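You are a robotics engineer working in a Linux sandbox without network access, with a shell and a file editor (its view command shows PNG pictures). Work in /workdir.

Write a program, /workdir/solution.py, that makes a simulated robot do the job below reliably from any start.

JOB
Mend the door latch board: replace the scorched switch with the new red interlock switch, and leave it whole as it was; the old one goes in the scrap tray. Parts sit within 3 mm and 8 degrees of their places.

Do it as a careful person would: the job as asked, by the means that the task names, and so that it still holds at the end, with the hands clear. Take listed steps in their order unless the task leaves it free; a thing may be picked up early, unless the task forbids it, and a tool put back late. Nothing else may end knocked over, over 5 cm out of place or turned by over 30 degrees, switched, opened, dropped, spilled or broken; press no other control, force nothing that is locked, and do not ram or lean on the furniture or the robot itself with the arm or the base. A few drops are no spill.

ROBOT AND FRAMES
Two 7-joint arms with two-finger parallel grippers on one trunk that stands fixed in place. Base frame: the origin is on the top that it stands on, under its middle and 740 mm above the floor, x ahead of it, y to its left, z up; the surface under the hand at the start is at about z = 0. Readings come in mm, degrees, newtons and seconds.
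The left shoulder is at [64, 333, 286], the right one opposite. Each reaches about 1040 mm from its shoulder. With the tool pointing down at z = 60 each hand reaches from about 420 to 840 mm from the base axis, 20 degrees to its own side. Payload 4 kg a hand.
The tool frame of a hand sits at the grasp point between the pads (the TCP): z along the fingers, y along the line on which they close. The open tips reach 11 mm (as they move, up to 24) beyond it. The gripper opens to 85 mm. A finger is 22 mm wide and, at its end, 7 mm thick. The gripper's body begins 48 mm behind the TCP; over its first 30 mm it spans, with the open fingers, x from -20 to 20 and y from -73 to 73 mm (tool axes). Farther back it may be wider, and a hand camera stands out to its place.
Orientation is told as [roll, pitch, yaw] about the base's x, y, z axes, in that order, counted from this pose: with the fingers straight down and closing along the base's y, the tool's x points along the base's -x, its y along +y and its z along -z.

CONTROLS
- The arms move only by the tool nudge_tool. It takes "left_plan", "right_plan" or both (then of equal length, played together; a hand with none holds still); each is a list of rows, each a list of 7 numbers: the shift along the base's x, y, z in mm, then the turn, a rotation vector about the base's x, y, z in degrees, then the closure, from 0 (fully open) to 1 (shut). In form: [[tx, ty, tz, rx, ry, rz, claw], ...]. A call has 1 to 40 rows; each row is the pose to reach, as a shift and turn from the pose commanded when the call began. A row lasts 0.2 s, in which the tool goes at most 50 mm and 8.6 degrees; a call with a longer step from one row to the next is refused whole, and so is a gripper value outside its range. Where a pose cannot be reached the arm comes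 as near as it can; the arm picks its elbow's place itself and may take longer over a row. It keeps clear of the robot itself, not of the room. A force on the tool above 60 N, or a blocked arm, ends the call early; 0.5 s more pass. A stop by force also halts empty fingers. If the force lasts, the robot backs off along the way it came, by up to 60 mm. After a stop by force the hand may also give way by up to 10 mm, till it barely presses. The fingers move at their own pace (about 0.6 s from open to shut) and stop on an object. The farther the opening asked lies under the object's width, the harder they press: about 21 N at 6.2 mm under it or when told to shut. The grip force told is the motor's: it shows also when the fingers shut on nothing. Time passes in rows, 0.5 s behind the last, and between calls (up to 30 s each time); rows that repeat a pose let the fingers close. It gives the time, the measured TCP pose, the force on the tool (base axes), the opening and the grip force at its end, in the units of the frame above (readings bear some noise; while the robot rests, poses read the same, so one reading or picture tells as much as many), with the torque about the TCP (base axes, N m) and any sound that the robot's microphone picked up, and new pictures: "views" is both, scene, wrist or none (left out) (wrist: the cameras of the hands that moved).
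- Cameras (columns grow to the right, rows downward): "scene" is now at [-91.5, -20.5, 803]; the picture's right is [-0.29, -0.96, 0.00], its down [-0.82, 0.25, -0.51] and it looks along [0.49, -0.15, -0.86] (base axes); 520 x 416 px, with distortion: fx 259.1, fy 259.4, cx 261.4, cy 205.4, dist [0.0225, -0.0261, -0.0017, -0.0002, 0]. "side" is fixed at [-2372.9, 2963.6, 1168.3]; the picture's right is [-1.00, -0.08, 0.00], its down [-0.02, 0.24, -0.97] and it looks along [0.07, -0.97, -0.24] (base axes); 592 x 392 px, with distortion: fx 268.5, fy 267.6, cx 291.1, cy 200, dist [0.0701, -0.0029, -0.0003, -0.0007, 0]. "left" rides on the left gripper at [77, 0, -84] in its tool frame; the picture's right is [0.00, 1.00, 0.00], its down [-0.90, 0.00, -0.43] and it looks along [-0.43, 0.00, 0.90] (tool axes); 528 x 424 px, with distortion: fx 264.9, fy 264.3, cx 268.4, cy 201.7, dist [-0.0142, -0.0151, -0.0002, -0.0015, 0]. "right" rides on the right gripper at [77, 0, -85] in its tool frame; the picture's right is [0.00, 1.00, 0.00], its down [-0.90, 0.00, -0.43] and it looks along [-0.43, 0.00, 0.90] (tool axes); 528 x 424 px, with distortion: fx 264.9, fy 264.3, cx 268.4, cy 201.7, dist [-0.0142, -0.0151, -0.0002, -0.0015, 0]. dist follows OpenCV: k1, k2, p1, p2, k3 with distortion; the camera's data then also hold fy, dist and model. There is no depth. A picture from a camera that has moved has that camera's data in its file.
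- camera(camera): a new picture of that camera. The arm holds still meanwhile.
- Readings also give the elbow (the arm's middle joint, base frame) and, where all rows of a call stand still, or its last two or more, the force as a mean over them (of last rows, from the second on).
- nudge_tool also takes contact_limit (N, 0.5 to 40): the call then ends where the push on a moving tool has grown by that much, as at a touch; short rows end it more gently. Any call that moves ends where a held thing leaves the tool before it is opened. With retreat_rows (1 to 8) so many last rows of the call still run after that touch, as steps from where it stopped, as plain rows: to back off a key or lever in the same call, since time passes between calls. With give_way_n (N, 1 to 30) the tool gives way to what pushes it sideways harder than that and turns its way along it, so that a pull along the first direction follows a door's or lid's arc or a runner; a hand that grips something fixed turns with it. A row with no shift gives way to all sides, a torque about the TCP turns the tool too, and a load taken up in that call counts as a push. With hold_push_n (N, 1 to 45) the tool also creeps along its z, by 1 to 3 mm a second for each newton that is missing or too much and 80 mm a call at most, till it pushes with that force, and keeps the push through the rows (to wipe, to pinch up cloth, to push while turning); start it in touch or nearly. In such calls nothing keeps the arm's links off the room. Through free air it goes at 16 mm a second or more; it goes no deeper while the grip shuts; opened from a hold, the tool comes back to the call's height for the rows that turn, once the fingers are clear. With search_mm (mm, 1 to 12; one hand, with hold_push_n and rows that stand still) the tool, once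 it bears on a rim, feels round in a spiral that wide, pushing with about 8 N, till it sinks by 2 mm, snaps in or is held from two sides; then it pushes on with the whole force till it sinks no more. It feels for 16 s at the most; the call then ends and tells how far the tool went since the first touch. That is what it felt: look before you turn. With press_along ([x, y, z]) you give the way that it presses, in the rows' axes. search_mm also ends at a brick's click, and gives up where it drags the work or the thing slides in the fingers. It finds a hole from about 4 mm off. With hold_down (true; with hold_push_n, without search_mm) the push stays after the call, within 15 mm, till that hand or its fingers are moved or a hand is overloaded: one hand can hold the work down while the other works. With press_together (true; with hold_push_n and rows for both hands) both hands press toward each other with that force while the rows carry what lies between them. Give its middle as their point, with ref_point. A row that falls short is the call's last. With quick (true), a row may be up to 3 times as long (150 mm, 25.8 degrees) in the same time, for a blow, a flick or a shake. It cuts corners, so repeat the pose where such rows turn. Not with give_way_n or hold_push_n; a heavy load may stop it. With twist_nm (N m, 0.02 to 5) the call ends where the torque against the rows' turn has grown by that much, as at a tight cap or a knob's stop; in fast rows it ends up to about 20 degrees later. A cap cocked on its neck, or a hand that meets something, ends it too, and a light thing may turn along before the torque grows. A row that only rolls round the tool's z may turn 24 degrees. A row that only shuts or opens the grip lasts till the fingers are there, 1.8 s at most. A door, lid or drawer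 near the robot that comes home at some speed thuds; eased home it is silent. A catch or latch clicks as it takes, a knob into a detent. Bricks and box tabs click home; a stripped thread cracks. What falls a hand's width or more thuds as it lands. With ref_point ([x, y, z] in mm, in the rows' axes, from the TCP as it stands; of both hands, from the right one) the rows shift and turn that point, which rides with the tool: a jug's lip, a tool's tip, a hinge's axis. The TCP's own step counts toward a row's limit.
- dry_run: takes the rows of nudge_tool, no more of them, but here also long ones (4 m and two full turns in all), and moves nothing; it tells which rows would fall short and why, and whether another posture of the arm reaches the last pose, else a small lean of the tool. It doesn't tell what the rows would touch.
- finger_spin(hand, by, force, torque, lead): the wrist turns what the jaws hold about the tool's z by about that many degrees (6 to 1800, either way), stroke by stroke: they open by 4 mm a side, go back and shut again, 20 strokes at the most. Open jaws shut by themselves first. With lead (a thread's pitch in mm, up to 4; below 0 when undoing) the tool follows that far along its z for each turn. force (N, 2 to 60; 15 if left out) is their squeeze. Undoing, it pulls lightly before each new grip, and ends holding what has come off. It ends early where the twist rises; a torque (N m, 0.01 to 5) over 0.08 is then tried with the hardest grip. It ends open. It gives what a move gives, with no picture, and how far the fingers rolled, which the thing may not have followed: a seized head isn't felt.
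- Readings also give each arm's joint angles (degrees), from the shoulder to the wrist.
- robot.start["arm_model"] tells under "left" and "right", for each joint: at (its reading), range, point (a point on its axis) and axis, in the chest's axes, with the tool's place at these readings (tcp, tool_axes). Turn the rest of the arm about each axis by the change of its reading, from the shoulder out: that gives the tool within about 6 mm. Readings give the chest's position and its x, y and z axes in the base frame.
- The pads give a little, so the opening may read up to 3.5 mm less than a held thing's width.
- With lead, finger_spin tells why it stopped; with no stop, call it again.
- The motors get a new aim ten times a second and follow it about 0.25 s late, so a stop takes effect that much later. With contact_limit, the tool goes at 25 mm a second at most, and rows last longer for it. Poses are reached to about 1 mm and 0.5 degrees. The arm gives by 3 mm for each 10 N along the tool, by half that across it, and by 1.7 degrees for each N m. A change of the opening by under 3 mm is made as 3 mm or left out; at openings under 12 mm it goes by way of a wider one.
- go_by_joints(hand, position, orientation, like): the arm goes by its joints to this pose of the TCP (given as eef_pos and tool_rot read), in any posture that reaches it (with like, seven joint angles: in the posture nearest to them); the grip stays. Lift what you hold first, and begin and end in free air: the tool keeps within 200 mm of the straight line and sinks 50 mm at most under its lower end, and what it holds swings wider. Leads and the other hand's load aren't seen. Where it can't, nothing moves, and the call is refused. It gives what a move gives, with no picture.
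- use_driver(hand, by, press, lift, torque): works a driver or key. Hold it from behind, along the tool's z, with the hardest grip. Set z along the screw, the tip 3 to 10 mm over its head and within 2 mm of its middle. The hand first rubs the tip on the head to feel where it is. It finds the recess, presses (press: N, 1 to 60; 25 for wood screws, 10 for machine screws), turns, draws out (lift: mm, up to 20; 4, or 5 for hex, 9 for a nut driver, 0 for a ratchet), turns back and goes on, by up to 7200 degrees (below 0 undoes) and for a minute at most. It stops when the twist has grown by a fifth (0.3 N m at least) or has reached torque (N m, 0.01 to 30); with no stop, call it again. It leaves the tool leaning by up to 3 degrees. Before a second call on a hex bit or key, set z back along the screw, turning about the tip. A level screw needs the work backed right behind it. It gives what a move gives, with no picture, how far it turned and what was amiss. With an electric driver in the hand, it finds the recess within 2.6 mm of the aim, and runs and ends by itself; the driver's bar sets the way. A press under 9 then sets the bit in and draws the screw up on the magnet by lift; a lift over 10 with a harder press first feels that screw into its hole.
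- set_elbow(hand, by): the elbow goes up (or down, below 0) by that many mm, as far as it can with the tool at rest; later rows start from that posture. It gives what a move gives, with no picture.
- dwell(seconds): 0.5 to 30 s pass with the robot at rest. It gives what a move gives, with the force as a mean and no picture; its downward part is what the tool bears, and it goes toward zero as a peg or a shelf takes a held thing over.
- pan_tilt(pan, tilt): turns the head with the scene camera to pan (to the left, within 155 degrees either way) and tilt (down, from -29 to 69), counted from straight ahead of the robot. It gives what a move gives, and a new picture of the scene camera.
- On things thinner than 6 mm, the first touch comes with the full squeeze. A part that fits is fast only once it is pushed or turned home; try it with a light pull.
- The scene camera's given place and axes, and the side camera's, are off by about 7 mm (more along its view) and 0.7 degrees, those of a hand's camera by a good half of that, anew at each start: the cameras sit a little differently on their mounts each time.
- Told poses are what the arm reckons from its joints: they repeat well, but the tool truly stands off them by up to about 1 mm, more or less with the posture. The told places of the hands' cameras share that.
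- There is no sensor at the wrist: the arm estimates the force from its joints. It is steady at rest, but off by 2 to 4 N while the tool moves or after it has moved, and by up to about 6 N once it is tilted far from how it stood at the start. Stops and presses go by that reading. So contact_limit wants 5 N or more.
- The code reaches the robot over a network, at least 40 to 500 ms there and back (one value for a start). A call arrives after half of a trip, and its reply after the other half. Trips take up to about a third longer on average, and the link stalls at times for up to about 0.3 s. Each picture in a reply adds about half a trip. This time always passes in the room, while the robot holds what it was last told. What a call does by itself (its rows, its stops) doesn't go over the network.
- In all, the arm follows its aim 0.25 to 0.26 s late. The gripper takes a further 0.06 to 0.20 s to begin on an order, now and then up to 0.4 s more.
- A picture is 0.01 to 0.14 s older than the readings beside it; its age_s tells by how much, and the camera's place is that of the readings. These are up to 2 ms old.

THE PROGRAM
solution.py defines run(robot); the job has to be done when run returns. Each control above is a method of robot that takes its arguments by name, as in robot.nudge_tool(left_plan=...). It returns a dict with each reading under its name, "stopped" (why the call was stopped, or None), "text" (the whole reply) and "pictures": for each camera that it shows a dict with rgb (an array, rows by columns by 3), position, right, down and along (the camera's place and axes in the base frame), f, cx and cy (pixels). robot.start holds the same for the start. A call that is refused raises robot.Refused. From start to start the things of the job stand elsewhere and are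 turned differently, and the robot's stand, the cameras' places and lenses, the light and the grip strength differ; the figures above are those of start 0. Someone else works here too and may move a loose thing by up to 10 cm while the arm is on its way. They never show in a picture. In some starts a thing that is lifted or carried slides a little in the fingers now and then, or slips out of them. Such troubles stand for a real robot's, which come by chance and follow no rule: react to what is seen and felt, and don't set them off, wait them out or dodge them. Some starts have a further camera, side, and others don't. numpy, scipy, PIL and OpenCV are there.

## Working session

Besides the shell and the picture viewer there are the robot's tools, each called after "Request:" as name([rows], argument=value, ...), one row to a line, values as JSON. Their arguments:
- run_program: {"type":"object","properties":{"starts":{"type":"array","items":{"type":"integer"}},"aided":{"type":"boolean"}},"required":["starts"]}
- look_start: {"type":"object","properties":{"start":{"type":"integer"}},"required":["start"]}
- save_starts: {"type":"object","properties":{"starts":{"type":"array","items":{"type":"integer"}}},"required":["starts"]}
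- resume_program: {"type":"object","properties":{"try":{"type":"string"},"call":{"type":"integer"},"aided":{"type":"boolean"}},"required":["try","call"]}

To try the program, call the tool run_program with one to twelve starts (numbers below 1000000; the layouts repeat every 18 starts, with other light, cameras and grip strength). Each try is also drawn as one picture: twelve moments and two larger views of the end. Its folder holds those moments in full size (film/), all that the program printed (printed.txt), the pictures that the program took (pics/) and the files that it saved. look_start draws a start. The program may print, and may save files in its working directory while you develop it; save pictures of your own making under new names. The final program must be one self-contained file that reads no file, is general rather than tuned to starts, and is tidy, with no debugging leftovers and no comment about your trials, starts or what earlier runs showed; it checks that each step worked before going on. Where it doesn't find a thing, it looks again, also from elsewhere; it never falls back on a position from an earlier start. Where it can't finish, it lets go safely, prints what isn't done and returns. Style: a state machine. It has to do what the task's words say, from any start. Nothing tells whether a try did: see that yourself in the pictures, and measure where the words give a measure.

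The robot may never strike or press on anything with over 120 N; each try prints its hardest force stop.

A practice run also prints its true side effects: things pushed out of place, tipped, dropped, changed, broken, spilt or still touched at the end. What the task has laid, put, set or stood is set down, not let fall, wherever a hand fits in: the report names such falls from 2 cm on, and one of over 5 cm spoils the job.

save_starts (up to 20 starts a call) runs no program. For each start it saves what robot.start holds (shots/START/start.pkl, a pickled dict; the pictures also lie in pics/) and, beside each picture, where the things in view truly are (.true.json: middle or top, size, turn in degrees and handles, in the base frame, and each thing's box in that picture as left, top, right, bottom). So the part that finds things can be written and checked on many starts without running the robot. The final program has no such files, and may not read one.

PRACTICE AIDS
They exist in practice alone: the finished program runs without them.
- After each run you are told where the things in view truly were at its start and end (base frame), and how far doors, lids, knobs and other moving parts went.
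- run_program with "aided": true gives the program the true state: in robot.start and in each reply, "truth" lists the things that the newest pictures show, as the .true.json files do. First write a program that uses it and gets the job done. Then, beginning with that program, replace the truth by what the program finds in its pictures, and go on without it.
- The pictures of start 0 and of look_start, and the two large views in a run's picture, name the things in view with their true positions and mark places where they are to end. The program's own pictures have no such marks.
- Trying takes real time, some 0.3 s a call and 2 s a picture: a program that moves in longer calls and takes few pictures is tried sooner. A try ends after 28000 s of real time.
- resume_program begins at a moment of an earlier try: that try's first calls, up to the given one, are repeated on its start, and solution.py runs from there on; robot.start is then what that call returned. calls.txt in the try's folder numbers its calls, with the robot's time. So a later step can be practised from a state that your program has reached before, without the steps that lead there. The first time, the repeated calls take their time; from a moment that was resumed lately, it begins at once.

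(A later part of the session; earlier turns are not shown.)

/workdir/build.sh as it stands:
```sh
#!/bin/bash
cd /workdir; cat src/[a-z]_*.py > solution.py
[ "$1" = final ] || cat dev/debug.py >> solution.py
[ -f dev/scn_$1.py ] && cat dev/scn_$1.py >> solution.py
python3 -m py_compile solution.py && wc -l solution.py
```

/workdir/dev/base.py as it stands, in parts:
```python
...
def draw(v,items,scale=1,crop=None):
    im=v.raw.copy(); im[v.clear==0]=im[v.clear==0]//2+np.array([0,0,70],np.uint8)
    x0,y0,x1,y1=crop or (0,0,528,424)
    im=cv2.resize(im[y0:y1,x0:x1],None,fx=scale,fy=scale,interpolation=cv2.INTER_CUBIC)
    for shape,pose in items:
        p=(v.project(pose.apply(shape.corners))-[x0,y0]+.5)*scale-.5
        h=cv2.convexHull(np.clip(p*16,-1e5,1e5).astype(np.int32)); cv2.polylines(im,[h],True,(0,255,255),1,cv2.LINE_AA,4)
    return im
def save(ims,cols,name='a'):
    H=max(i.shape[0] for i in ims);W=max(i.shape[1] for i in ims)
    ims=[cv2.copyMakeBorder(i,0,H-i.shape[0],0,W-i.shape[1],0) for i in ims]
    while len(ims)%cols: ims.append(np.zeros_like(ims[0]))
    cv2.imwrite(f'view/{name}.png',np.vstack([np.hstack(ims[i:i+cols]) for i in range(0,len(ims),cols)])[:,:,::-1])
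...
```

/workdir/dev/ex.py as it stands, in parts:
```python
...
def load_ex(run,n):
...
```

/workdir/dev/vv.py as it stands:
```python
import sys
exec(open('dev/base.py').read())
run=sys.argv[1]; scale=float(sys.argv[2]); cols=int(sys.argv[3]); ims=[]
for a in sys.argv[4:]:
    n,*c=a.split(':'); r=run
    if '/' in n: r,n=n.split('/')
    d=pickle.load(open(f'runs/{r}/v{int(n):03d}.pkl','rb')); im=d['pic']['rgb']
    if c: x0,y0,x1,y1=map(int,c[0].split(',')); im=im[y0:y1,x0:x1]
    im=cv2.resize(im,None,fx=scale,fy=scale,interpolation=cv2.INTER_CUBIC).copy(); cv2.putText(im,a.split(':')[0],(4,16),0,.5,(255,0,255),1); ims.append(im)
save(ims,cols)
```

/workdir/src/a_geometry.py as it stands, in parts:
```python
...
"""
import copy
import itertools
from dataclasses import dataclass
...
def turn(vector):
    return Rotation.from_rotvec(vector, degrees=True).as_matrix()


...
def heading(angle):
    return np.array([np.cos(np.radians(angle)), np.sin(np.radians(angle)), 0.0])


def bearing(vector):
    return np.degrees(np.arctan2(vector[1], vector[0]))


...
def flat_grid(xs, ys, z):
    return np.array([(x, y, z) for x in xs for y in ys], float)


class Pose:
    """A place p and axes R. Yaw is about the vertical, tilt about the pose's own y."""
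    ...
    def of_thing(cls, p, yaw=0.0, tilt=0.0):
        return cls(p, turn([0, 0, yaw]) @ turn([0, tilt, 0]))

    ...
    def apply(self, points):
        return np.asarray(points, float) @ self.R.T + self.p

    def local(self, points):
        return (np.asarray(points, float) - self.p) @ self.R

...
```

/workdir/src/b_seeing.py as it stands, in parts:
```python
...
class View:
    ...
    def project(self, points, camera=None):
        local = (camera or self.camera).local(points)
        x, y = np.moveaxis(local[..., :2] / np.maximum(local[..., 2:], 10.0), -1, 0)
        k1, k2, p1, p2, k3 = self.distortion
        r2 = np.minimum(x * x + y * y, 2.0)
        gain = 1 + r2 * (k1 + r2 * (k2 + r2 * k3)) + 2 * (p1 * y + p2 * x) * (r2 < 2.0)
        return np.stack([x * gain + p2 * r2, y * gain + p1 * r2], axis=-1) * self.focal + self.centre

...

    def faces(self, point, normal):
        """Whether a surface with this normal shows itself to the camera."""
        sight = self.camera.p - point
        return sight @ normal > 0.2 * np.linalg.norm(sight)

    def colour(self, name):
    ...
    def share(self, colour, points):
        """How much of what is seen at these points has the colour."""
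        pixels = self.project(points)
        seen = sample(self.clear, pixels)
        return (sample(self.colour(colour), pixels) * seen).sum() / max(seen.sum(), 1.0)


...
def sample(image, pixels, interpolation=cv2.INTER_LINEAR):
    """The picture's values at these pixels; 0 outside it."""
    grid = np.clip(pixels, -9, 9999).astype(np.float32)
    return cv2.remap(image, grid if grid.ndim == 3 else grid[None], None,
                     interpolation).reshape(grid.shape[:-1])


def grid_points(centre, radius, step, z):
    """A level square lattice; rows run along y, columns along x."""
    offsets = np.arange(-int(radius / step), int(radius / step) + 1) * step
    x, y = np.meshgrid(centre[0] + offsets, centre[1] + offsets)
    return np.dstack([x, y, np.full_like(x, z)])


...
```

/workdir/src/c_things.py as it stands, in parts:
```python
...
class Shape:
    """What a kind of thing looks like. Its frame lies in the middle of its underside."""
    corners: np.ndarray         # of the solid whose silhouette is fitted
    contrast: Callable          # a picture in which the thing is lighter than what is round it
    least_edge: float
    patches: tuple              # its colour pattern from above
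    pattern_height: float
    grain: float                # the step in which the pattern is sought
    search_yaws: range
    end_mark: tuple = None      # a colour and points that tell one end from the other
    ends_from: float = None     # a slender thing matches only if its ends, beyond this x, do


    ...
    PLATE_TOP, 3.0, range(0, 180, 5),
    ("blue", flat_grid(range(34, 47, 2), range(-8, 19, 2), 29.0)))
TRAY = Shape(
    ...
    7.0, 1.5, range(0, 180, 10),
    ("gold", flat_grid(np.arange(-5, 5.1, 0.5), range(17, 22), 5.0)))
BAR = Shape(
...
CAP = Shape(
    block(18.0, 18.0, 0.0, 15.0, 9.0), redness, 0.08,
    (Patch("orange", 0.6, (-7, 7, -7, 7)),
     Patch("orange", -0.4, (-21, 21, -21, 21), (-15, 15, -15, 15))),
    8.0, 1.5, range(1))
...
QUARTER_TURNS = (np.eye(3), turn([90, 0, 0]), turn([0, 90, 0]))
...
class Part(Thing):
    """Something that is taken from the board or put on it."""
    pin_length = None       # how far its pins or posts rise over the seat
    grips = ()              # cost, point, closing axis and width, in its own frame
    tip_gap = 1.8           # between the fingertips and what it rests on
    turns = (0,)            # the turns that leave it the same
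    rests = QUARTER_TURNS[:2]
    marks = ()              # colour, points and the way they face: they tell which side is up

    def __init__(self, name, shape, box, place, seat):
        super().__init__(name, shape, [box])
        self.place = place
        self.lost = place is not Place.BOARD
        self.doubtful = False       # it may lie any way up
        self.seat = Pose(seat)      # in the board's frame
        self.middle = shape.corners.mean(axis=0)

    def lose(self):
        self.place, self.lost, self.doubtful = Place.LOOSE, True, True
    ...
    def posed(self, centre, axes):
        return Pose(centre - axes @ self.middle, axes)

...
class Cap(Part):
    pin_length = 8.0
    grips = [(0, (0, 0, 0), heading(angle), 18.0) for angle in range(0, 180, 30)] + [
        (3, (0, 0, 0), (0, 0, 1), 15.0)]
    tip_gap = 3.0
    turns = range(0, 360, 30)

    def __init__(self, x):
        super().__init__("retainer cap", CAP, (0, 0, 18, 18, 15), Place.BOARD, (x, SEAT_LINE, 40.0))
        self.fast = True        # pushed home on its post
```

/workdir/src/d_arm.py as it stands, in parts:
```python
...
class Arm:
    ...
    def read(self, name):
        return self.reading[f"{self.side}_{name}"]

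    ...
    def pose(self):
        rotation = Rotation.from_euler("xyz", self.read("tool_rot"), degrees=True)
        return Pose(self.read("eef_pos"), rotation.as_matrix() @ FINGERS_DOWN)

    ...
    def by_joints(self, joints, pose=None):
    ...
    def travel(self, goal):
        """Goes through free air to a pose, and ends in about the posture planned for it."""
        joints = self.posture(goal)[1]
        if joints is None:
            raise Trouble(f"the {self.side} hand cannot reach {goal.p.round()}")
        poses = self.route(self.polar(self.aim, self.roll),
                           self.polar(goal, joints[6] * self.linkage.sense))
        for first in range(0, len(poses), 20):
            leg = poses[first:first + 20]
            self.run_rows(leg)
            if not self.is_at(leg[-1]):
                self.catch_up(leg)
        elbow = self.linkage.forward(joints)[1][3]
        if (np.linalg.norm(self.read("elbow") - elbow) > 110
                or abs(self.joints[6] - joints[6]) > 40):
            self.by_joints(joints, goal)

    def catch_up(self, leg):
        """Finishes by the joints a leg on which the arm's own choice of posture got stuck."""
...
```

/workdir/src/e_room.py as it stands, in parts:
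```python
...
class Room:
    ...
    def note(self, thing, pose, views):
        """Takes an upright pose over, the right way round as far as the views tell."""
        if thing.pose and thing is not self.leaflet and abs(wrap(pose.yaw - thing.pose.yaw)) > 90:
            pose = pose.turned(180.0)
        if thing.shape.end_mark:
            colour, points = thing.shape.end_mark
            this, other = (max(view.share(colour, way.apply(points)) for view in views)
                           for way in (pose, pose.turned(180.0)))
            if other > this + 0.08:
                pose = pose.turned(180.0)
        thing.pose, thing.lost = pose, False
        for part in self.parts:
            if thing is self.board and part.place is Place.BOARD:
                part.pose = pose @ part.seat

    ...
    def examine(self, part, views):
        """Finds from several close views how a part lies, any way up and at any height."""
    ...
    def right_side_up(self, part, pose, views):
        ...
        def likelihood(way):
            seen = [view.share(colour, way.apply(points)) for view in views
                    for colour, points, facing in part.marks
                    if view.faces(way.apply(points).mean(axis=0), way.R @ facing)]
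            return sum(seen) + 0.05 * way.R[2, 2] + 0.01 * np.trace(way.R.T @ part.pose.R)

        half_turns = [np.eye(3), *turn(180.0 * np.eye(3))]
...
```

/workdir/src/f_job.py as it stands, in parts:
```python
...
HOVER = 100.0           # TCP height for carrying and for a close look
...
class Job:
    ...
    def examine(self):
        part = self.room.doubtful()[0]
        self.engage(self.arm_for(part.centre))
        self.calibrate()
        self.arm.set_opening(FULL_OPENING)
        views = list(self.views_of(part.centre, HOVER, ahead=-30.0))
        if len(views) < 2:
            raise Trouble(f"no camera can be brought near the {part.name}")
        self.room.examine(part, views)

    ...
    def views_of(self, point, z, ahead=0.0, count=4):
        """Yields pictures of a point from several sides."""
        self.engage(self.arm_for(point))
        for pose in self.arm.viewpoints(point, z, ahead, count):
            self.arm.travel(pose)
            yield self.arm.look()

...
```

View /workdir/view/a.png

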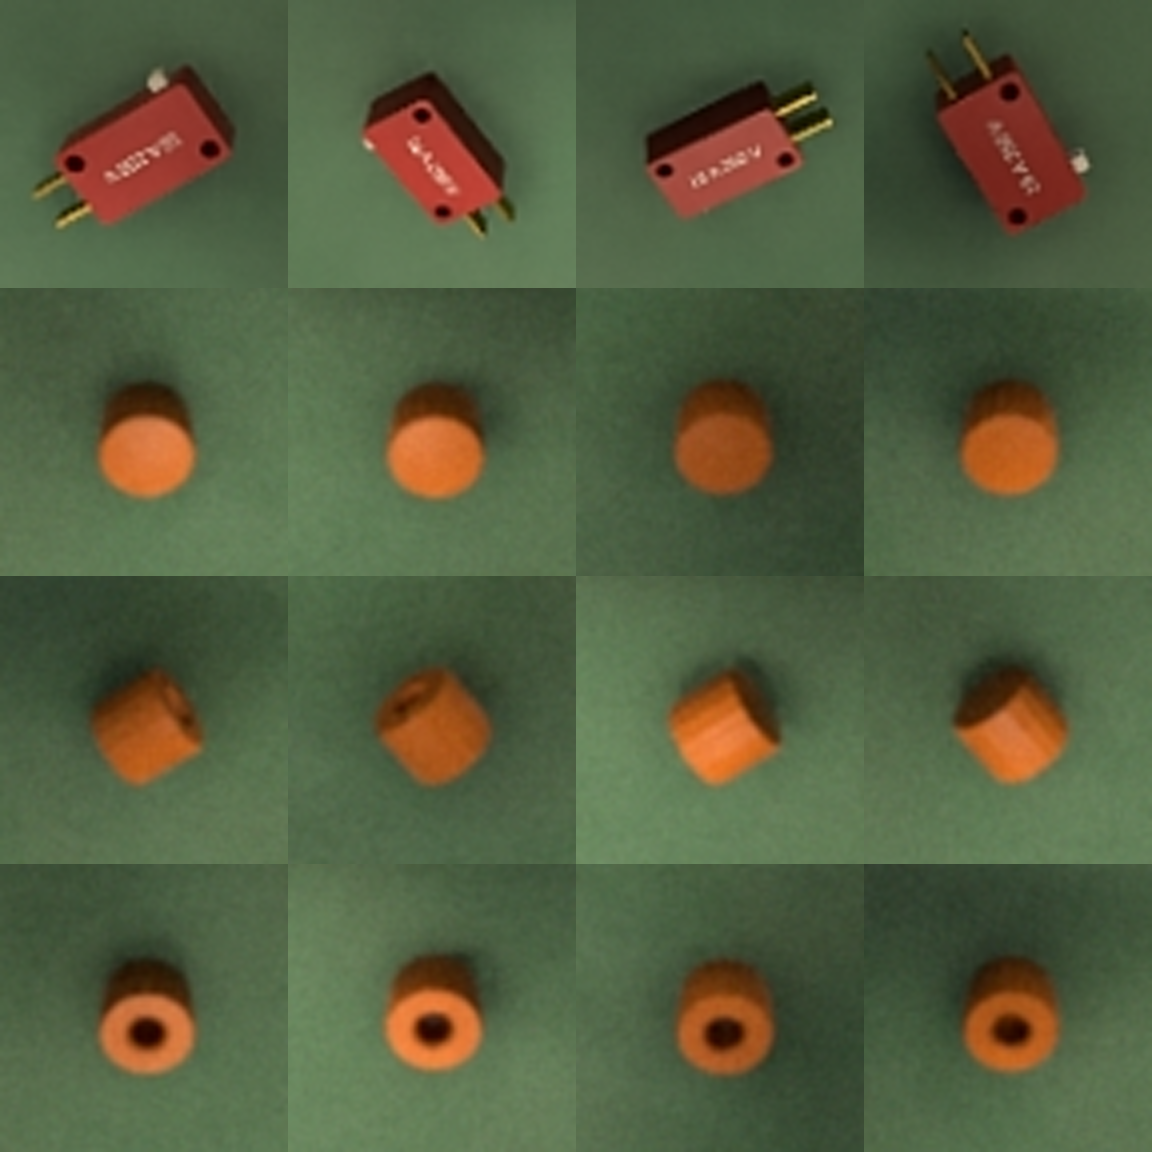

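```bash
cd /workdir && cat > dev/t11.py <<'EOF'
import sys; sys.argv=['x']
__name__='m'; exec(open('dev/ex.py').read())
room,part,vs,e=load_ex('018_start8',19); room.examine(part,vs)
ims=[]
for z in (10.3,5.15):
  for v in vs:
    g=grid_points((0,0),24,1/6,z)[::-1]
    px=v.project(part.pose.apply(g)).astype(np.float32)
    im=cv2.remap(v.raw,px,None,cv2.INTER_CUBIC)
    for k in range(-20,21,5):
        cv2.line(im,(144+6*k,0),(144+6*k,8),(255,255,255)); cv2.line(im,(0,144+6*k),(8,144+6*k),(255,255,255))
    cv2.drawMarker(im,(144,144),(0,255,255),0,8)
    ims.append(im)
save(ims,4)
EOF
python3 dev/t11.py
```

```text
(no output)
```

View /workdir/view/a.png

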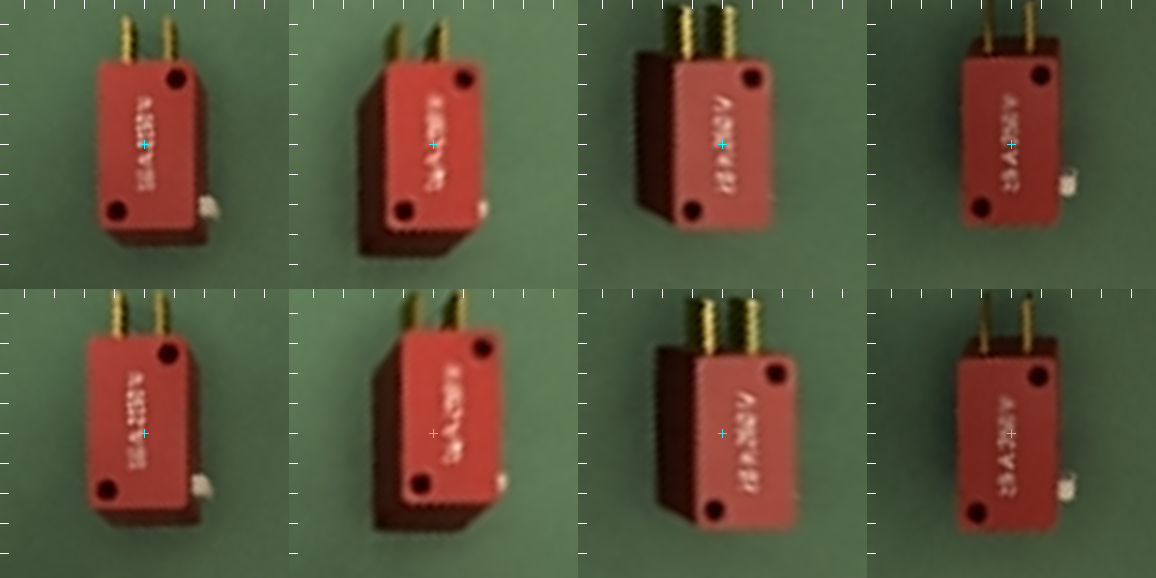

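```bash
cd /workdir && python3 - <<'EOF'
import re
def sub(f,a,b,n=1):
    s=open(f).read(); assert s.count(a)>=1,(f,a); open(f,'w').write(s.replace(a,b,n))
sub('src/b_seeing.py','''    def faces(self, point, normal):
        """Whether a surface with this normal shows itself to the camera."""
        sight = self.camera.p - point
        return sight @ normal > 0.2 * np.linalg.norm(sight)
''','''    def shows_hole(self, face, radius):
        """Above 0 if a face, which looks along its z, is uneven round its middle; 0 if unseen."""
        sight = face.local(self.camera.p)
        if sight[2] < 0.25 * np.linalg.norm(sight):
            return 0.0
        disc = [radius * share * heading(angle) for share in (0.2, 0.6, 1.0) for angle in range(0, 360, 30)]
        return min(np.log(sample(self.rgb[..., 0], self.project(face.apply(disc))) + 0.01).std(), 0.4) - 0.12
''')
sub('src/c_things.py','''    marks = ()              # colour, points and the way they face: they tell which side is up
''','''    holes = ()              # the faces round them, and their radius: they tell which side is up
''')
sub('src/c_things.py','''    rests = QUARTER_TURNS

''','''    rests = QUARTER_TURNS
    holes = [(Pose.of_thing((5.1 * end, 11.1 * end, z), tilt=tilt), 2.2)
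             for end in (-1, 1) for z, tilt in ((0.0, 180.0), (10.3, 0.0))]

''')
sub('src/c_things.py','''    turns = range(0, 360, 30)
''','''    turns = range(0, 360, 30)
    holes = [(Pose.of_thing((0, 0, 0), tilt=180.0), 5.0)]
''')
sub('src/e_room.py','''            seen = [view.share(colour, way.apply(points)) for view in views
                    for colour, points, facing in part.marks
                    if view.faces(way.apply(points).mean(axis=0), way.R @ facing)]
            return sum(seen) + 0.05 * way.R[2, 2] + 0.01 * np.trace(way.R.T @ part.pose.R)
''','''            seen = [view.shows_hole(way @ face, radius) for view in views for face, radius in part.holes]
            seen += [view.share(colour, way.apply(points)) for view in views
                     for colour, points in part.shape.end_marks]
            return sum(seen) + 0.05 * way.R[2, 2] + 0.01 * np.trace(way.R.T @ part.pose.R)
''')
sub('src/e_room.py','''        if thing.shape.end_mark:
            colour, points = thing.shape.end_mark
''','''        for colour, points in thing.shape.end_marks:
''')
sub('src/c_things.py','''    end_mark: tuple = None      # a colour and points that tell one end from the other''','''    end_marks: list = ()        # colours and points that tell one end from the other''')
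sub('src/c_things.py','''    ("blue", flat_grid(range(34, 47, 2), range(-8, 19, 2), 29.0)))''','''    [("blue", flat_grid(range(34, 47, 2), range(-8, 19, 2), 29.0))])''')
sub('src/c_things.py','''    ("gold", flat_grid(np.arange(-5, 5.1, 0.5), range(17, 22), 5.0)))''','''    [("gold", flat_grid(np.arange(-5, 5.1, 0.5), range(17, 22), 5.0))])''')
EOF
cat > dev/t11.py <<'EOF'
import sys; sys.argv=['x']
__name__='m'; exec(open('dev/ex.py').read())
for r,n in [('018_start8',k) for k in (19,30,37,44,51,58,65)]+[('018_start11',15)]:
    room,part,vs,e=load_ex(r,n); t=time.time(); room.examine(part,vs)
    print(n,part.name,part.pose.R[2],[x['tilt'] for x in e['truth'] if x['name']==part.name][0],round(time.time()-t,1))
    for half in [np.eye(3), *turn(180.0 * np.eye(3))]:
        way=part.posed(part.centre,part.pose.R@half)
        print('   ',np.array([v.shows_hole(way@f,r) for v in vs for f,r in part.holes]).sum().round(2), np.array([v.shows_hole(way@f,r) for v in vs for f,r in part.holes]) if len(part.holes)<2 else '',[round(v.share(c,way.apply(p)),2) for v in vs for c,p in part.shape.end_marks])
EOF
python3 dev/t11.py
```

```text
19 red interlock switch [-0. -0.  1.] 0 4.4
    1.48  [np.float32(0.4), np.float32(0.28), np.float32(0.52), np.float32(0.3)]
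    -0.62  [np.float32(0.0), np.float32(0.0), np.float32(0.0), np.float32(0.0)]
    -0.62  [np.float32(0.4), np.float32(0.28), np.float32(0.52), np.float32(0.31)]
    1.48  [np.float32(0.0), np.float32(0.0), np.float32(0.0), np.float32(0.0)]
30 red interlock switch [-0.  0.  1.] 0 4.7
    0.26  [np.float32(0.66), np.float32(0.17), np.float32(0.23), np.float32(0.35)]
    -0.61  [np.float32(0.0), np.float32(0.0), np.float32(0.0), np.float32(0.0)]
    -0.61  [np.float32(0.65), np.float32(0.18), np.float32(0.25), np.float32(0.38)]
    0.26  [np.float32(0.0), np.float32(0.0), np.float32(0.0), np.float32(0.0)]
37 red interlock switch [ 0. -0.  1.] 0 3.5
    0.34  [np.float32(0.39), np.float32(0.55), np.float32(0.0), np.float32(0.67)]
    -0.59  [np.float32(0.0), np.float32(0.0), np.float32(0.0), np.float32(0.0)]
    -0.59  [np.float32(0.41), np.float32(0.57), np.float32(0.0), np.float32(0.68)]
    0.34  [np.float32(0.0), np.float32(0.0), np.float32(0.0), np.float32(0.0)]
44 retainer cap [0. 0. 1.] 0 1.7
    0.0 [0. 0. 0. 0.] []
    -0.4 [-0.1 -0.1 -0.1 -0.1] []
    -0.4 [-0.1 -0.1 -0.1 -0.1] []
    0.0 [0. 0. 0. 0.] []
51 retainer cap [-0.  1. -0.] 90 2.6
    -0.04 [ 0.    0.   -0.03 -0.01] []
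    -0.03 [-0.   -0.03  0.    0.  ] []
    -0.03 [-0.   -0.03  0.    0.  ] []
    -0.04 [ 0.    0.   -0.03 -0.01] []
58 retainer cap [-0.  0. -1.] 180 1.7
    1.12 [0.28 0.28 0.28 0.28] []
    0.0 [0. 0. 0. 0.] []
    0.0 [0. 0. 0. 0.] []
    1.12 [0.28 0.28 0.28 0.28] []
65 retainer cap [-0.  0.  1.] 0 1.8
    0.0 [0. 0. 0. 0.] []
    -0.4 [-0.1  -0.11 -0.1  -0.1 ] []
    -0.4 [-0.1  -0.11 -0.1  -0.1 ] []
    0.0 [0. 0. 0. 0.] []
15 red interlock switch [-0.  0.  1.] 0 3.9
    1.27  [np.float32(0.35), np.float32(0.71), np.float32(0.22), np.float32(0.41)]
    -0.62  [np.float32(0.0), np.float32(0.0), np.float32(0.0), np.float32(0.0)]
    -0.62  [np.float32(0.37), np.float32(0.72), np.float32(0.23), np.float32(0.43)]
    1.27  [np.float32(0.0), np.float32(0.0), np.float32(0.0), np.float32(0.0)]
```

```bash
cd /workdir && cat > dev/t12.py <<'EOF'
import sys; sys.argv=['x']
__name__='m'; exec(open('dev/ex.py').read())
room,part,vs,e=load_ex('018_start8',51); room.examine(part,vs)
ims=[]
for v in vs:
    c=v.project(part.centre).astype(int); h=24
    ims.append(draw(v,[(CAP,part.pose)],6,(c[0]-h,c[1]-h,c[0]+h,c[1]+h)))
for v in vs:
    for face in (part.pose@part.holes[0][0], part.pose@Pose((0,0,15))):
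        s=face.local(v.camera.p); s/=np.linalg.norm(s)
        if s[2]>0:
            print(s)
            px=v.project(face.apply(grid_points((0,0),12,1/12,0))).astype(np.float32)
            ims.append(cv2.remap(v.raw,px,None,cv2.INTER_CUBIC))
save(ims,4)
EOF
python3 dev/t12.py
```

```text
[0.43 0.86 0.27]
[-0.31  0.87  0.39]
[0.43 0.86 0.27]
[-0.3   0.87  0.4 ]
```

View /workdir/view/a.png

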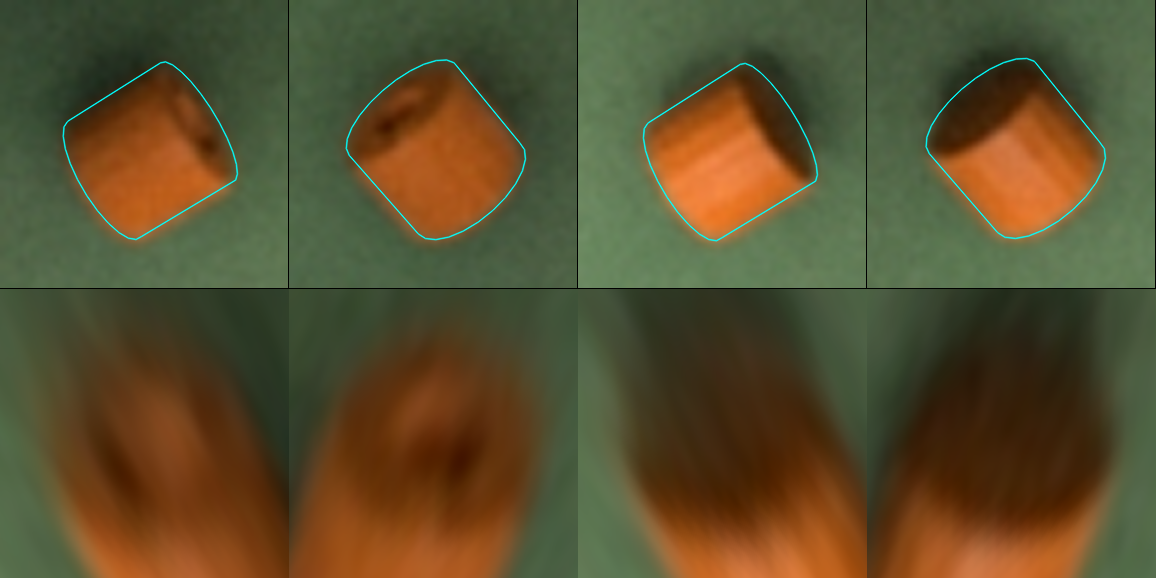

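```bash
cd /workdir && cat > dev/ed.py <<'EOF'
def sub(f,a,b,n=1):
    f=[x for x in __import__('glob').glob(f'/workdir/src/{f}_*.py')][0] if len(f)==1 else f
    s=open(f).read(); assert s.count(a)>=1,(f,a); assert n!=1 or s.count(a)==1,('many',f,a); open(f,'w').write(s.replace(a,b))
EOF
python3 - <<'EOF'
exec(open('dev/ed.py').read())
sub('b','''        disc = [radius * share * heading(angle) for share in (0.2, 0.6, 1.0) for angle in range(0, 360, 30)]
        return min(np.log(sample(self.rgb[..., 0], self.project(face.apply(disc))) + 0.01).std(), 0.4) - 0.12
''','''        across = Pose.of_thing((0, 0, 0), bearing(sight))
        lines = (face @ across).apply(radius * flat_grid((-0.25, 0, 0.25), np.linspace(-1, 1, 11), 0))
        shades = np.log(sample(self.rgb[..., 0], self.project(lines)) + 0.01).reshape(3, -1)
        return min(shades.std(axis=1).mean(), 0.3) - 0.06
''')
sub('c','tilt=180.0), 5.0)]','tilt=180.0), 5.5)]')
sub('c','tilt=tilt), 2.2)','tilt=tilt), 2.4)')
sub('f','views = list(self.views_of(part.centre, HOVER, ahead=-30.0))','views = list(self.views_of(part.centre, 82.0, ahead=-45.0))')
sub('d','''            self.by_joints(joints, goal)

''','''            with contextlib.suppress(self.robot.Refused):
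                self.by_joints(joints, goal)

''')
sub('a','import copy\n','import contextlib\nimport copy\n')
EOF
python3 dev/t11.py | sed 's/np.float32//g'
```

```text
19 red interlock switch [-0. -0.  1.] 0 3.3
    1.72  [(0.4), (0.28), (0.52), (0.3)]
    -0.11  [(0.0), (0.0), (0.0), (0.0)]
    -0.11  [(0.4), (0.28), (0.52), (0.31)]
    1.72  [(0.0), (0.0), (0.0), (0.0)]
30 red interlock switch [-0.  0.  1.] 0 3.1
    0.71  [(0.66), (0.17), (0.23), (0.35)]
    -0.13  [(0.0), (0.0), (0.0), (0.0)]
    -0.13  [(0.65), (0.18), (0.25), (0.38)]
    0.71  [(0.0), (0.0), (0.0), (0.0)]
37 red interlock switch [ 0. -0.  1.] 0 3.5
    0.74  [(0.39), (0.55), (0.0), (0.67)]
    -0.09  [(0.0), (0.0), (0.0), (0.0)]
    -0.09  [(0.41), (0.57), (0.0), (0.68)]
    0.74  [(0.0), (0.0), (0.0), (0.0)]
44 retainer cap [0. 0. 1.] 0 1.6
    0.0 [0. 0. 0. 0.] []
    -0.14 [-0.04 -0.03 -0.03 -0.04] []
    -0.14 [-0.04 -0.03 -0.03 -0.04] []
    0.0 [0. 0. 0. 0.] []
51 retainer cap [-0. -1. -0.] 90 2.0
    0.11 [0.07 0.04 0.   0.  ] []
    -0.03 [ 0.    0.   -0.02 -0.01] []
    -0.03 [ 0.    0.   -0.02 -0.01] []
    0.11 [0.07 0.04 0.   0.  ] []
58 retainer cap [-0.  0. -1.] 180 1.6
    0.96 [0.24 0.24 0.24 0.24] []
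    0.0 [0. 0. 0. 0.] []
    0.0 [0. 0. 0. 0.] []
    0.96 [0.24 0.24 0.24 0.24] []
65 retainer cap [-0.  0.  1.] 0 1.7
    0.0 [0. 0. 0. 0.] []
    -0.15 [-0.04 -0.04 -0.03 -0.04] []
    -0.15 [-0.04 -0.04 -0.03 -0.04] []
    0.0 [0. 0. 0. 0.] []
15 red interlock switch [-0.  0.  1.] 0 3.5
    1.55  [(0.35), (0.71), (0.22), (0.41)]
    -0.11  [(0.0), (0.0), (0.0), (0.0)]
    -0.11  [(0.37), (0.72), (0.23), (0.43)]
    1.55  [(0.0), (0.0), (0.0), (0.0)]
```

```bash
cd /workdir && ./build.sh
```

```text
1761 solution.py
```

Request:
run_program(starts=[0,1,2,7,15,21,23,27])

```text
start 0: the program ran to its end; ended at 341 s after 194 calls; force stops 0; side effects: none; picture: runs/019_start0/film.png
truly, at the start (base frame, mm): latch board middle [377.0, -217.0, 24.0], turned -24.0 degrees; grey monitor switch middle [344.0, -198.0, 24.0], turned -24.0 degrees; red interlock switch middle [213.0, -115.0, 5.0], turned -129.0 degrees; blue sensing switch middle [417.0, -230.0, 24.0], turned -24.0 degrees; keeper bar middle [377.0, -217.0, 34.0], turned -24.0 degrees; retainer cap middle [315.0, -190.0, 47.0], turned -24.0 degrees; retainer cap middle [439.0, -245.0, 47.0], turned -24.0 degrees; scorched switch middle [380.0, -214.0, 24.0], turned -24.0 degrees; scrap top [511.0, -387.0, 4.0], turned -45.0 degrees; leaflet middle [551.0, -71.0, 133.0], turned -40.0 degrees; scrap tray middle [511.0, -387.0, 12.0], turned -45.0 degrees
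truly, at the end (base frame, mm): latch board middle [377.0, -217.0, 24.0], turned -24.0 degrees; grey monitor switch middle [344.0, -198.0, 24.0], turned -24.0 degrees; red interlock switch middle [381.0, -214.0, 24.0], turned -24.0 degrees; blue sensing switch middle [417.0, -230.0, 24.0], turned -24.0 degrees; keeper bar middle [378.0, -218.0, 34.0], turned -24.0 degrees; retainer cap middle [315.0, -190.0, 47.0], turned -24.0 degrees; retainer cap middle [439.0, -245.0, 47.0], turned -22.0 degrees; scorched switch middle [514.0, -383.0, 9.0], turned -16.0 degrees; scrap top [511.0, -387.0, 4.0], turned -45.0 degrees; leaflet middle [551.0, -71.0, 133.0], turned -40.0 degrees; scrap tray middle [511.0, -387.0, 12.0], turned -45.0 degrees
The latch board is mended.

start 1: the program ran to its end; ended at 320 s after 173 calls; force stops 0; side effects: none; picture: runs/019_start1/film.png
truly, at the start (base frame, mm): latch board middle [227.0, 143.0, 24.0], turned -115.0 degrees; grey monitor switch middle [246.0, 176.0, 24.0], turned -115.0 degrees; red interlock switch middle [99.0, 27.0, 5.0], turned 154.0 degrees; blue sensing switch middle [213.0, 103.0, 24.0], turned -115.0 degrees; keeper bar middle [227.0, 143.0, 34.0], turned -115.0 degrees; retainer cap middle [255.0, 205.0, 47.0], turned -115.0 degrees; retainer cap middle [198.0, 81.0, 47.0], turned -115.0 degrees; scorched switch middle [230.0, 140.0, 24.0], turned -115.0 degrees; scrap top [187.0, -135.0, 4.0], turned -90.0 degrees; leaflet middle [428.0, 249.0, 133.0], turned -91.0 degrees; scrap tray middle [187.0, -135.0, 12.0], turned -90.0 degrees
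truly, at the end (base frame, mm): latch board middle [226.0, 143.0, 24.0], turned -115.0 degrees; grey monitor switch middle [246.0, 176.0, 24.0], turned -115.0 degrees; red interlock switch middle [230.0, 140.0, 24.0], turned -114.0 degrees; blue sensing switch middle [213.0, 103.0, 24.0], turned -115.0 degrees; keeper bar middle [226.0, 143.0, 34.0], turned -115.0 degrees; retainer cap middle [255.0, 205.0, 47.0], turned -114.0 degrees; retainer cap middle [198.0, 81.0, 47.0], turned -114.0 degrees; scorched switch middle [183.0, -143.0, 9.0], turned 150.0 degrees; scrap top [187.0, -135.0, 4.0], turned -90.0 degrees; leaflet middle [428.0, 249.0, 133.0], turned -91.0 degrees; scrap tray middle [187.0, -135.0, 12.0], turned -90.0 degrees
The latch board is mended.

start 2: the program ran to its end; ended at 370 s after 213 calls; force stops 0; side effects: none; picture: runs/019_start2/film.png
truly, at the start (base frame, mm): latch board middle [251.0, 51.0, 24.0], turned -114.0 degrees; grey monitor switch middle [270.0, 85.0, 24.0], turned -114.0 degrees; blue sensing switch middle [238.0, 12.0, 24.0], turned -114.0 degrees; keeper bar middle [251.0, 51.0, 34.0], turned -114.0 degrees; retainer cap middle [278.0, 113.0, 47.0], turned -114.0 degrees; scorched switch middle [254.0, 48.0, 24.0], turned -114.0 degrees; scrap top [237.0, -185.0, 4.0], turned -90.0 degrees; leaflet middle [477.0, 53.0, 133.0], turned -81.0 degrees; scrap tray middle [237.0, -185.0, 12.0], turned -90.0 degrees
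truly, at the end (base frame, mm): latch board middle [251.0, 51.0, 24.0], turned -114.0 degrees; grey monitor switch middle [270.0, 85.0, 24.0], turned -114.0 degrees; red interlock switch middle [254.0, 48.0, 24.0], turned -115.0 degrees; blue sensing switch middle [238.0, 12.0, 24.0], turned -114.0 degrees; keeper bar middle [251.0, 51.0, 34.0], turned -114.0 degrees; retainer cap middle [278.0, 113.0, 47.0], turned -114.0 degrees; retainer cap middle [223.0, -11.0, 47.0], turned -114.0 degrees; scorched switch middle [243.0, -190.0, 9.0], turned -120.0 degrees; scrap top [237.0, -185.0, 4.0], turned -90.0 degrees; leaflet middle [477.0, 53.0, 133.0], turned -81.0 degrees; scrap tray middle [237.0, -185.0, 12.0], turned -90.0 degrees
SCRAP_OLD: the scorched switch is not seen in the tray
The latch board is mended.

start 7: the program ran to its end; ended at 617 s after 297 calls; force stops 0; side effects: none; picture: runs/019_start7/film.png
truly, at the start (base frame, mm): latch board middle [365.0, -272.0, 24.0], turned -56.0 degrees; grey monitor switch middle [347.0, -237.0, 24.0], turned -56.0 degrees; red interlock switch middle [180.0, -230.0, 5.0], turned -8.0 degrees; blue sensing switch middle [392.0, -303.0, 24.0], turned -56.0 degrees; keeper bar middle [365.0, -272.0, 34.0], turned -56.0 degrees; retainer cap middle [327.0, -216.0, 47.0], turned -56.0 degrees; retainer cap middle [404.0, -328.0, 47.0], turned -56.0 degrees; scorched switch middle [369.0, -270.0, 24.0], turned -56.0 degrees; scrap top [511.0, -387.0, 4.0], turned -45.0 degrees; leaflet middle [481.0, -50.0, 133.0], turned -57.0 degrees; scrap tray middle [511.0, -387.0, 12.0], turned -45.0 degrees
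truly, at the end (base frame, mm): latch board middle [365.0, -272.0, 24.0], turned -56.0 degrees; grey monitor switch middle [347.0, -237.0, 24.0], turned -56.0 degrees; red interlock switch middle [369.0, -271.0, 24.0], turned -56.0 degrees; blue sensing switch middle [392.0, -303.0, 24.0], turned -56.0 degrees; keeper bar middle [365.0, -272.0, 34.0], turned -56.0 degrees; retainer cap middle [327.0, -216.0, 47.0], turned -55.0 degrees; retainer cap middle [404.0, -328.0, 47.0], turned -55.0 degrees; scorched switch middle [519.0, -385.0, 9.0], turned -44.0 degrees; scrap top [511.0, -387.0, 4.0], turned -45.0 degrees; scrap tray middle [511.0, -387.0, 12.0], turned -45.0 degrees; leaflet middle [481.0, -50.0, 133.0], turned -57.0 degrees
SCRAP_OLD: the scorched switch is not seen in the tray
SEARCH: the scorched switch is not to be seen
SEARCH: the scorched switch is not to be seen
SEARCH: the scorched switch is not to be seen
SEARCH: the scorched switch is not to be seen
The latch board is mended.

start 15: the program ran to its end; ended at 538 s after 261 calls; force stops 0; side effects: none; picture: runs/019_start15/film.png
truly, at the start (base frame, mm): latch board middle [227.0, -3.0, 24.0], turned -83.0 degrees; grey monitor switch middle [227.0, 36.0, 24.0], turned -83.0 degrees; red interlock switch middle [201.0, 232.0, 5.0], turned -25.0 degrees; blue sensing switch middle [236.0, -43.0, 24.0], turned -83.0 degrees; keeper bar middle [227.0, -3.0, 34.0], turned -83.0 degrees; retainer cap middle [220.0, 65.0, 47.0], turned -83.0 degrees; retainer cap middle [235.0, -70.0, 47.0], turned -83.0 degrees; scorched switch middle [232.0, -3.0, 24.0], turned -83.0 degrees; scrap top [237.0, -185.0, 4.0], turned -90.0 degrees; leaflet middle [486.0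, -3.0, 133.0], turned -89.0 degrees; scrap tray middle [237.0, -185.0, 12.0], turned -90.0 degrees
truly, at the end (base frame, mm): latch board middle [227.0, -3.0, 24.0], turned -83.0 degrees; grey monitor switch middle [227.0, 36.0, 24.0], turned -83.0 degrees; red interlock switch middle [232.0, -3.0, 24.0], turned -83.0 degrees; blue sensing switch middle [236.0, -43.0, 24.0], turned -83.0 degrees; keeper bar middle [227.0, -3.0, 34.0], turned 97.0 degrees; retainer cap middle [220.0, 65.0, 47.0], turned 18.0 degrees; retainer cap middle [235.0, -70.0, 47.0], turned -82.0 degrees; scorched switch middle [240.0, -187.0, 9.0], turned -90.0 degrees; scrap top [237.0, -185.0, 4.0], turned -90.0 degrees; scrap tray middle [237.0, -185.0, 12.0], turned -90.0 degrees; leaflet middle [486.0, -3.0, 133.0], turned -89.0 degrees
SCRAP_OLD: the scorched switch is not seen in the tray
FIT_BAR: the keeper bar slipped out of the fingers
FIT_CAP: the retainer cap has been moved
The latch board is mended.

start 21: the program ran to its end; ended at 343 s after 193 calls; force stops 0; side effects: none; picture: runs/019_start21/film.png
truly, at the start (base frame, mm): latch board middle [301.0, -131.0, 24.0], turned -41.0 degrees; keeper bar middle [301.0, -131.0, 34.0], turned -41.0 degrees; retainer cap middle [352.0, -176.0, 47.0], turned -41.0 degrees; scrap top [440.0, -317.0, 4.0], turned -45.0 degrees; leaflet middle [490.0, -5.0, 133.0], turned -53.0 degrees; scrap tray middle [440.0, -317.0, 12.0], turned -45.0 degrees
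truly, at the end (base frame, mm): latch board middle [301.0, -131.0, 24.0], turned -41.0 degrees; grey monitor switch middle [274.0, -103.0, 24.0], turned -41.0 degrees; red interlock switch middle [305.0, -129.0, 24.0], turned -41.0 degrees; blue sensing switch middle [335.0, -155.0, 24.0], turned -41.0 degrees; keeper bar middle [301.0, -132.0, 34.0], turned -41.0 degrees; retainer cap middle [249.0, -87.0, 47.0], turned -41.0 degrees; retainer cap middle [352.0, -176.0, 47.0], turned -41.0 degrees; scorched switch middle [438.0, -311.0, 9.0], turned 15.0 degrees; scrap top [440.0, -317.0, 4.0], turned -45.0 degrees; leaflet middle [490.0, -5.0, 133.0], turned -53.0 degrees; scrap tray middle [440.0, -317.0, 12.0], turned -45.0 degrees
The latch board is mended.

start 23: the program ran to its end; ended at 306 s after 171 calls; force stops 0; side effects: none; picture: runs/019_start23/film.png
truly, at the start (base frame, mm): latch board middle [217.0, 119.0, 24.0], turned -105.0 degrees; grey monitor switch middle [231.0, 156.0, 24.0], turned -105.0 degrees; red interlock switch middle [241.0, 350.0, 5.0], turned -170.0 degrees; blue sensing switch middle [211.0, 79.0, 24.0], turned -105.0 degrees; keeper bar middle [217.0, 119.0, 34.0], turned -105.0 degrees; retainer cap middle [235.0, 185.0, 47.0], turned -105.0 degrees; retainer cap middle [199.0, 54.0, 47.0], turned -105.0 degrees; scorched switch middle [221.0, 117.0, 24.0], turned -105.0 degrees; scrap top [187.0, -135.0, 4.0], turned -90.0 degrees; leaflet middle [442.0, 168.0, 133.0], turned -78.0 degrees; scrap tray middle [187.0, -135.0, 12.0], turned -90.0 degrees
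truly, at the end (base frame, mm): latch board middle [217.0, 119.0, 24.0], turned -105.0 degrees; grey monitor switch middle [231.0, 156.0, 24.0], turned -105.0 degrees; red interlock switch middle [221.0, 117.0, 24.0], turned -105.0 degrees; blue sensing switch middle [211.0, 79.0, 24.0], turned -105.0 degrees; keeper bar middle [217.0, 120.0, 34.0], turned -105.0 degrees; retainer cap middle [235.0, 185.0, 47.0], turned -104.0 degrees; retainer cap middle [199.0, 54.0, 47.0], turned -106.0 degrees; scorched switch middle [185.0, -138.0, 9.0], turned 180.0 degrees; scrap top [187.0, -135.0, 4.0], turned -90.0 degrees; leaflet middle [442.0, 168.0, 133.0], turned -78.0 degrees; scrap tray middle [187.0, -135.0, 12.0], turned -90.0 degrees
The latch board is mended.

start 27: the program ran to its end; ended at 325 s after 174 calls; force stops 0; side effects: none; picture: runs/019_start27/film.png
truly, at the start (base frame, mm): latch board middle [232.0, 191.0, 24.0], turned -52.0 degrees; red interlock switch middle [65.0, 176.0, 5.0], turned -77.0 degrees; blue sensing switch middle [260.0, 160.0, 24.0], turned -52.0 degrees; keeper bar middle [232.0, 190.0, 34.0], turned -52.0 degrees; retainer cap middle [190.0, 244.0, 47.0], turned -52.0 degrees; retainer cap middle [273.0, 137.0, 47.0], turned -52.0 degrees; scrap top [187.0, -35.0, 4.0], turned -90.0 degrees; leaflet middle [491.0, 239.0, 133.0], turned -94.0 degrees; scrap tray middle [187.0, -35.0, 12.0], turned -90.0 degrees
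truly, at the end (base frame, mm): latch board middle [232.0, 191.0, 24.0], turned -52.0 degrees; grey monitor switch middle [212.0, 224.0, 24.0], turned -52.0 degrees; red interlock switch middle [236.0, 192.0, 24.0], turned -52.0 degrees; blue sensing switch middle [260.0, 160.0, 24.0], turned -52.0 degrees; keeper bar middle [232.0, 191.0, 34.0], turned -53.0 degrees; retainer cap middle [190.0, 244.0, 47.0], turned -53.0 degrees; retainer cap middle [273.0, 137.0, 47.0], turned -51.0 degrees; leaflet middle [491.0, 239.0, 133.0], turned -94.0 degrees; scrap tray middle [187.0, -35.0, 12.0], turned -90.0 degrees
The latch board is mended.
```

```bash
cd /workdir && for s in 0 1 2 7 15 21 23 27; do echo "== $s"; awk '/== scrap_old/{f=1} /== (fit_switch|recover)/{f=0} f' runs/019_start$s/log.txt | grep -E "look|spot" | tail -2 | tr '\n' ' '; echo;  awk '/== inspect/{f=1} f' runs/019_start$s/log.txt | grep -E "look|spot" | head -2 | tr '\n' ' '; echo; done
```

```text
== 0
  look v028 right [ 512.1 -382.9  100.3] y-105.8 t0.3     spot ['SWITCH'] 0.56 [ 511.03 -388.26    4.  ] y160.0 t-0.0 
  look v049 right [ 511.8 -387.1  180.4] y-52.2 t-0.2     spot ['SWITCH'] 0.59 [ 511.03 -388.26    4.  ] y170.0 t-0.0 
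== 1
  look v024 right [ 186.  -139.8  100.2] y-119.8 t-11.9     spot ['SWITCH'] 0.59 [ 186.25 -142.1     4.  ] y150.0 t-0.0 
  look v045 right [ 208.1 -105.2  179.3] y11.5 t-0.2     spot ['SWITCH'] 0.41 [ 186.25 -140.6     4.  ] y150.0 t-0.0 
== 2
  look v028 left [ 244.1 -189.6   99.6] y149.7 t0.0     spot ['SWITCH'] 0.26 [ 229.6 -137.5    4. ] y0.0 t-0.0 
  look v057 right [ 270.7 -161.8  179.7] y-6.3 t-0.3     spot ['SWITCH'] 0.42 [ 240.1 -188.5    4. ] y60.0 t-0.0 
== 7
  look v028 right [ 518.  -384.3  100.3] y-134.3 t0.3     spot ['SWITCH'] 0.37 [ 514.39 -389.12    4.  ] y90.0 t-0.0 
  look v089 right [ 514.7 -386.2  181.4] y37.6 t0.0     spot ['SWITCH'] 0.49 [ 515.89 -387.62    4.  ] y140.0 t-0.0 
== 15
  look v024 left [ 239.8 -185.9  100.3] y-0.2 t0.0     spot ['SWITCH'] 0.43 [ 236.25 -185.78    4.  ] y90.0 t-0.0 
  look v071 left [ 234.9 -185.7  179.8] y-116.5 t0.0     spot ['SWITCH'] 0.58 [ 236.25 -187.28    4.  ] y90.0 t-0.0 
== 21
  look v024 left [ 435.1 -304.    99.9] y104.6 t12.2     spot ['SWITCH'] 0.54 [ 437.42 -314.42    4.  ] y20.0 t-0.0 
  look v047 right [ 437.4 -315.2  178.9] y47.2 t-0.1     spot ['SWITCH'] 0.53 [ 434.42 -315.92    4.  ] y20.0 t-0.0 
== 23
  look v024 right [ 186.4 -133.4   99.9] y-90.2 t-12.1     spot ['SWITCH'] 0.62 [ 186.31 -134.33    4.  ] y0.0 t-0.0 
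  look v045 right [ 205.5 -102.8  179.7] y12.3 t0.1     spot ['SWITCH'] 0.49 [ 186.31 -132.83    4.  ] y0.0 t-0.0 
== 27
  look v024 right [193.4 -31.8 100.2] y-150.0 t-0.0     spot ['SWITCH'] 0.54 [187.85 -34.28   4.  ] y120.0 t-0.0 
  look v045 right [189.1 -33.9 180.2] y21.1 t-0.3     spot ['SWITCH'] 0.50 [187.85 -34.28   4.  ] y120.0 t-0.0 
```

```bash
cd /workdir && python3 dev/vv.py 019_start0 2 4 28:190,150,350,330 019_start2/28:190,150,350,330 019_start7/28:190,150,350,330 019_start15/24:190,150,350,330 49:190,130,350,310 019_start2/57:190,130,350,310 019_start7/89:190,130,350,310 019_start1/45:190,130,350,310
```

```text
(no output)
```

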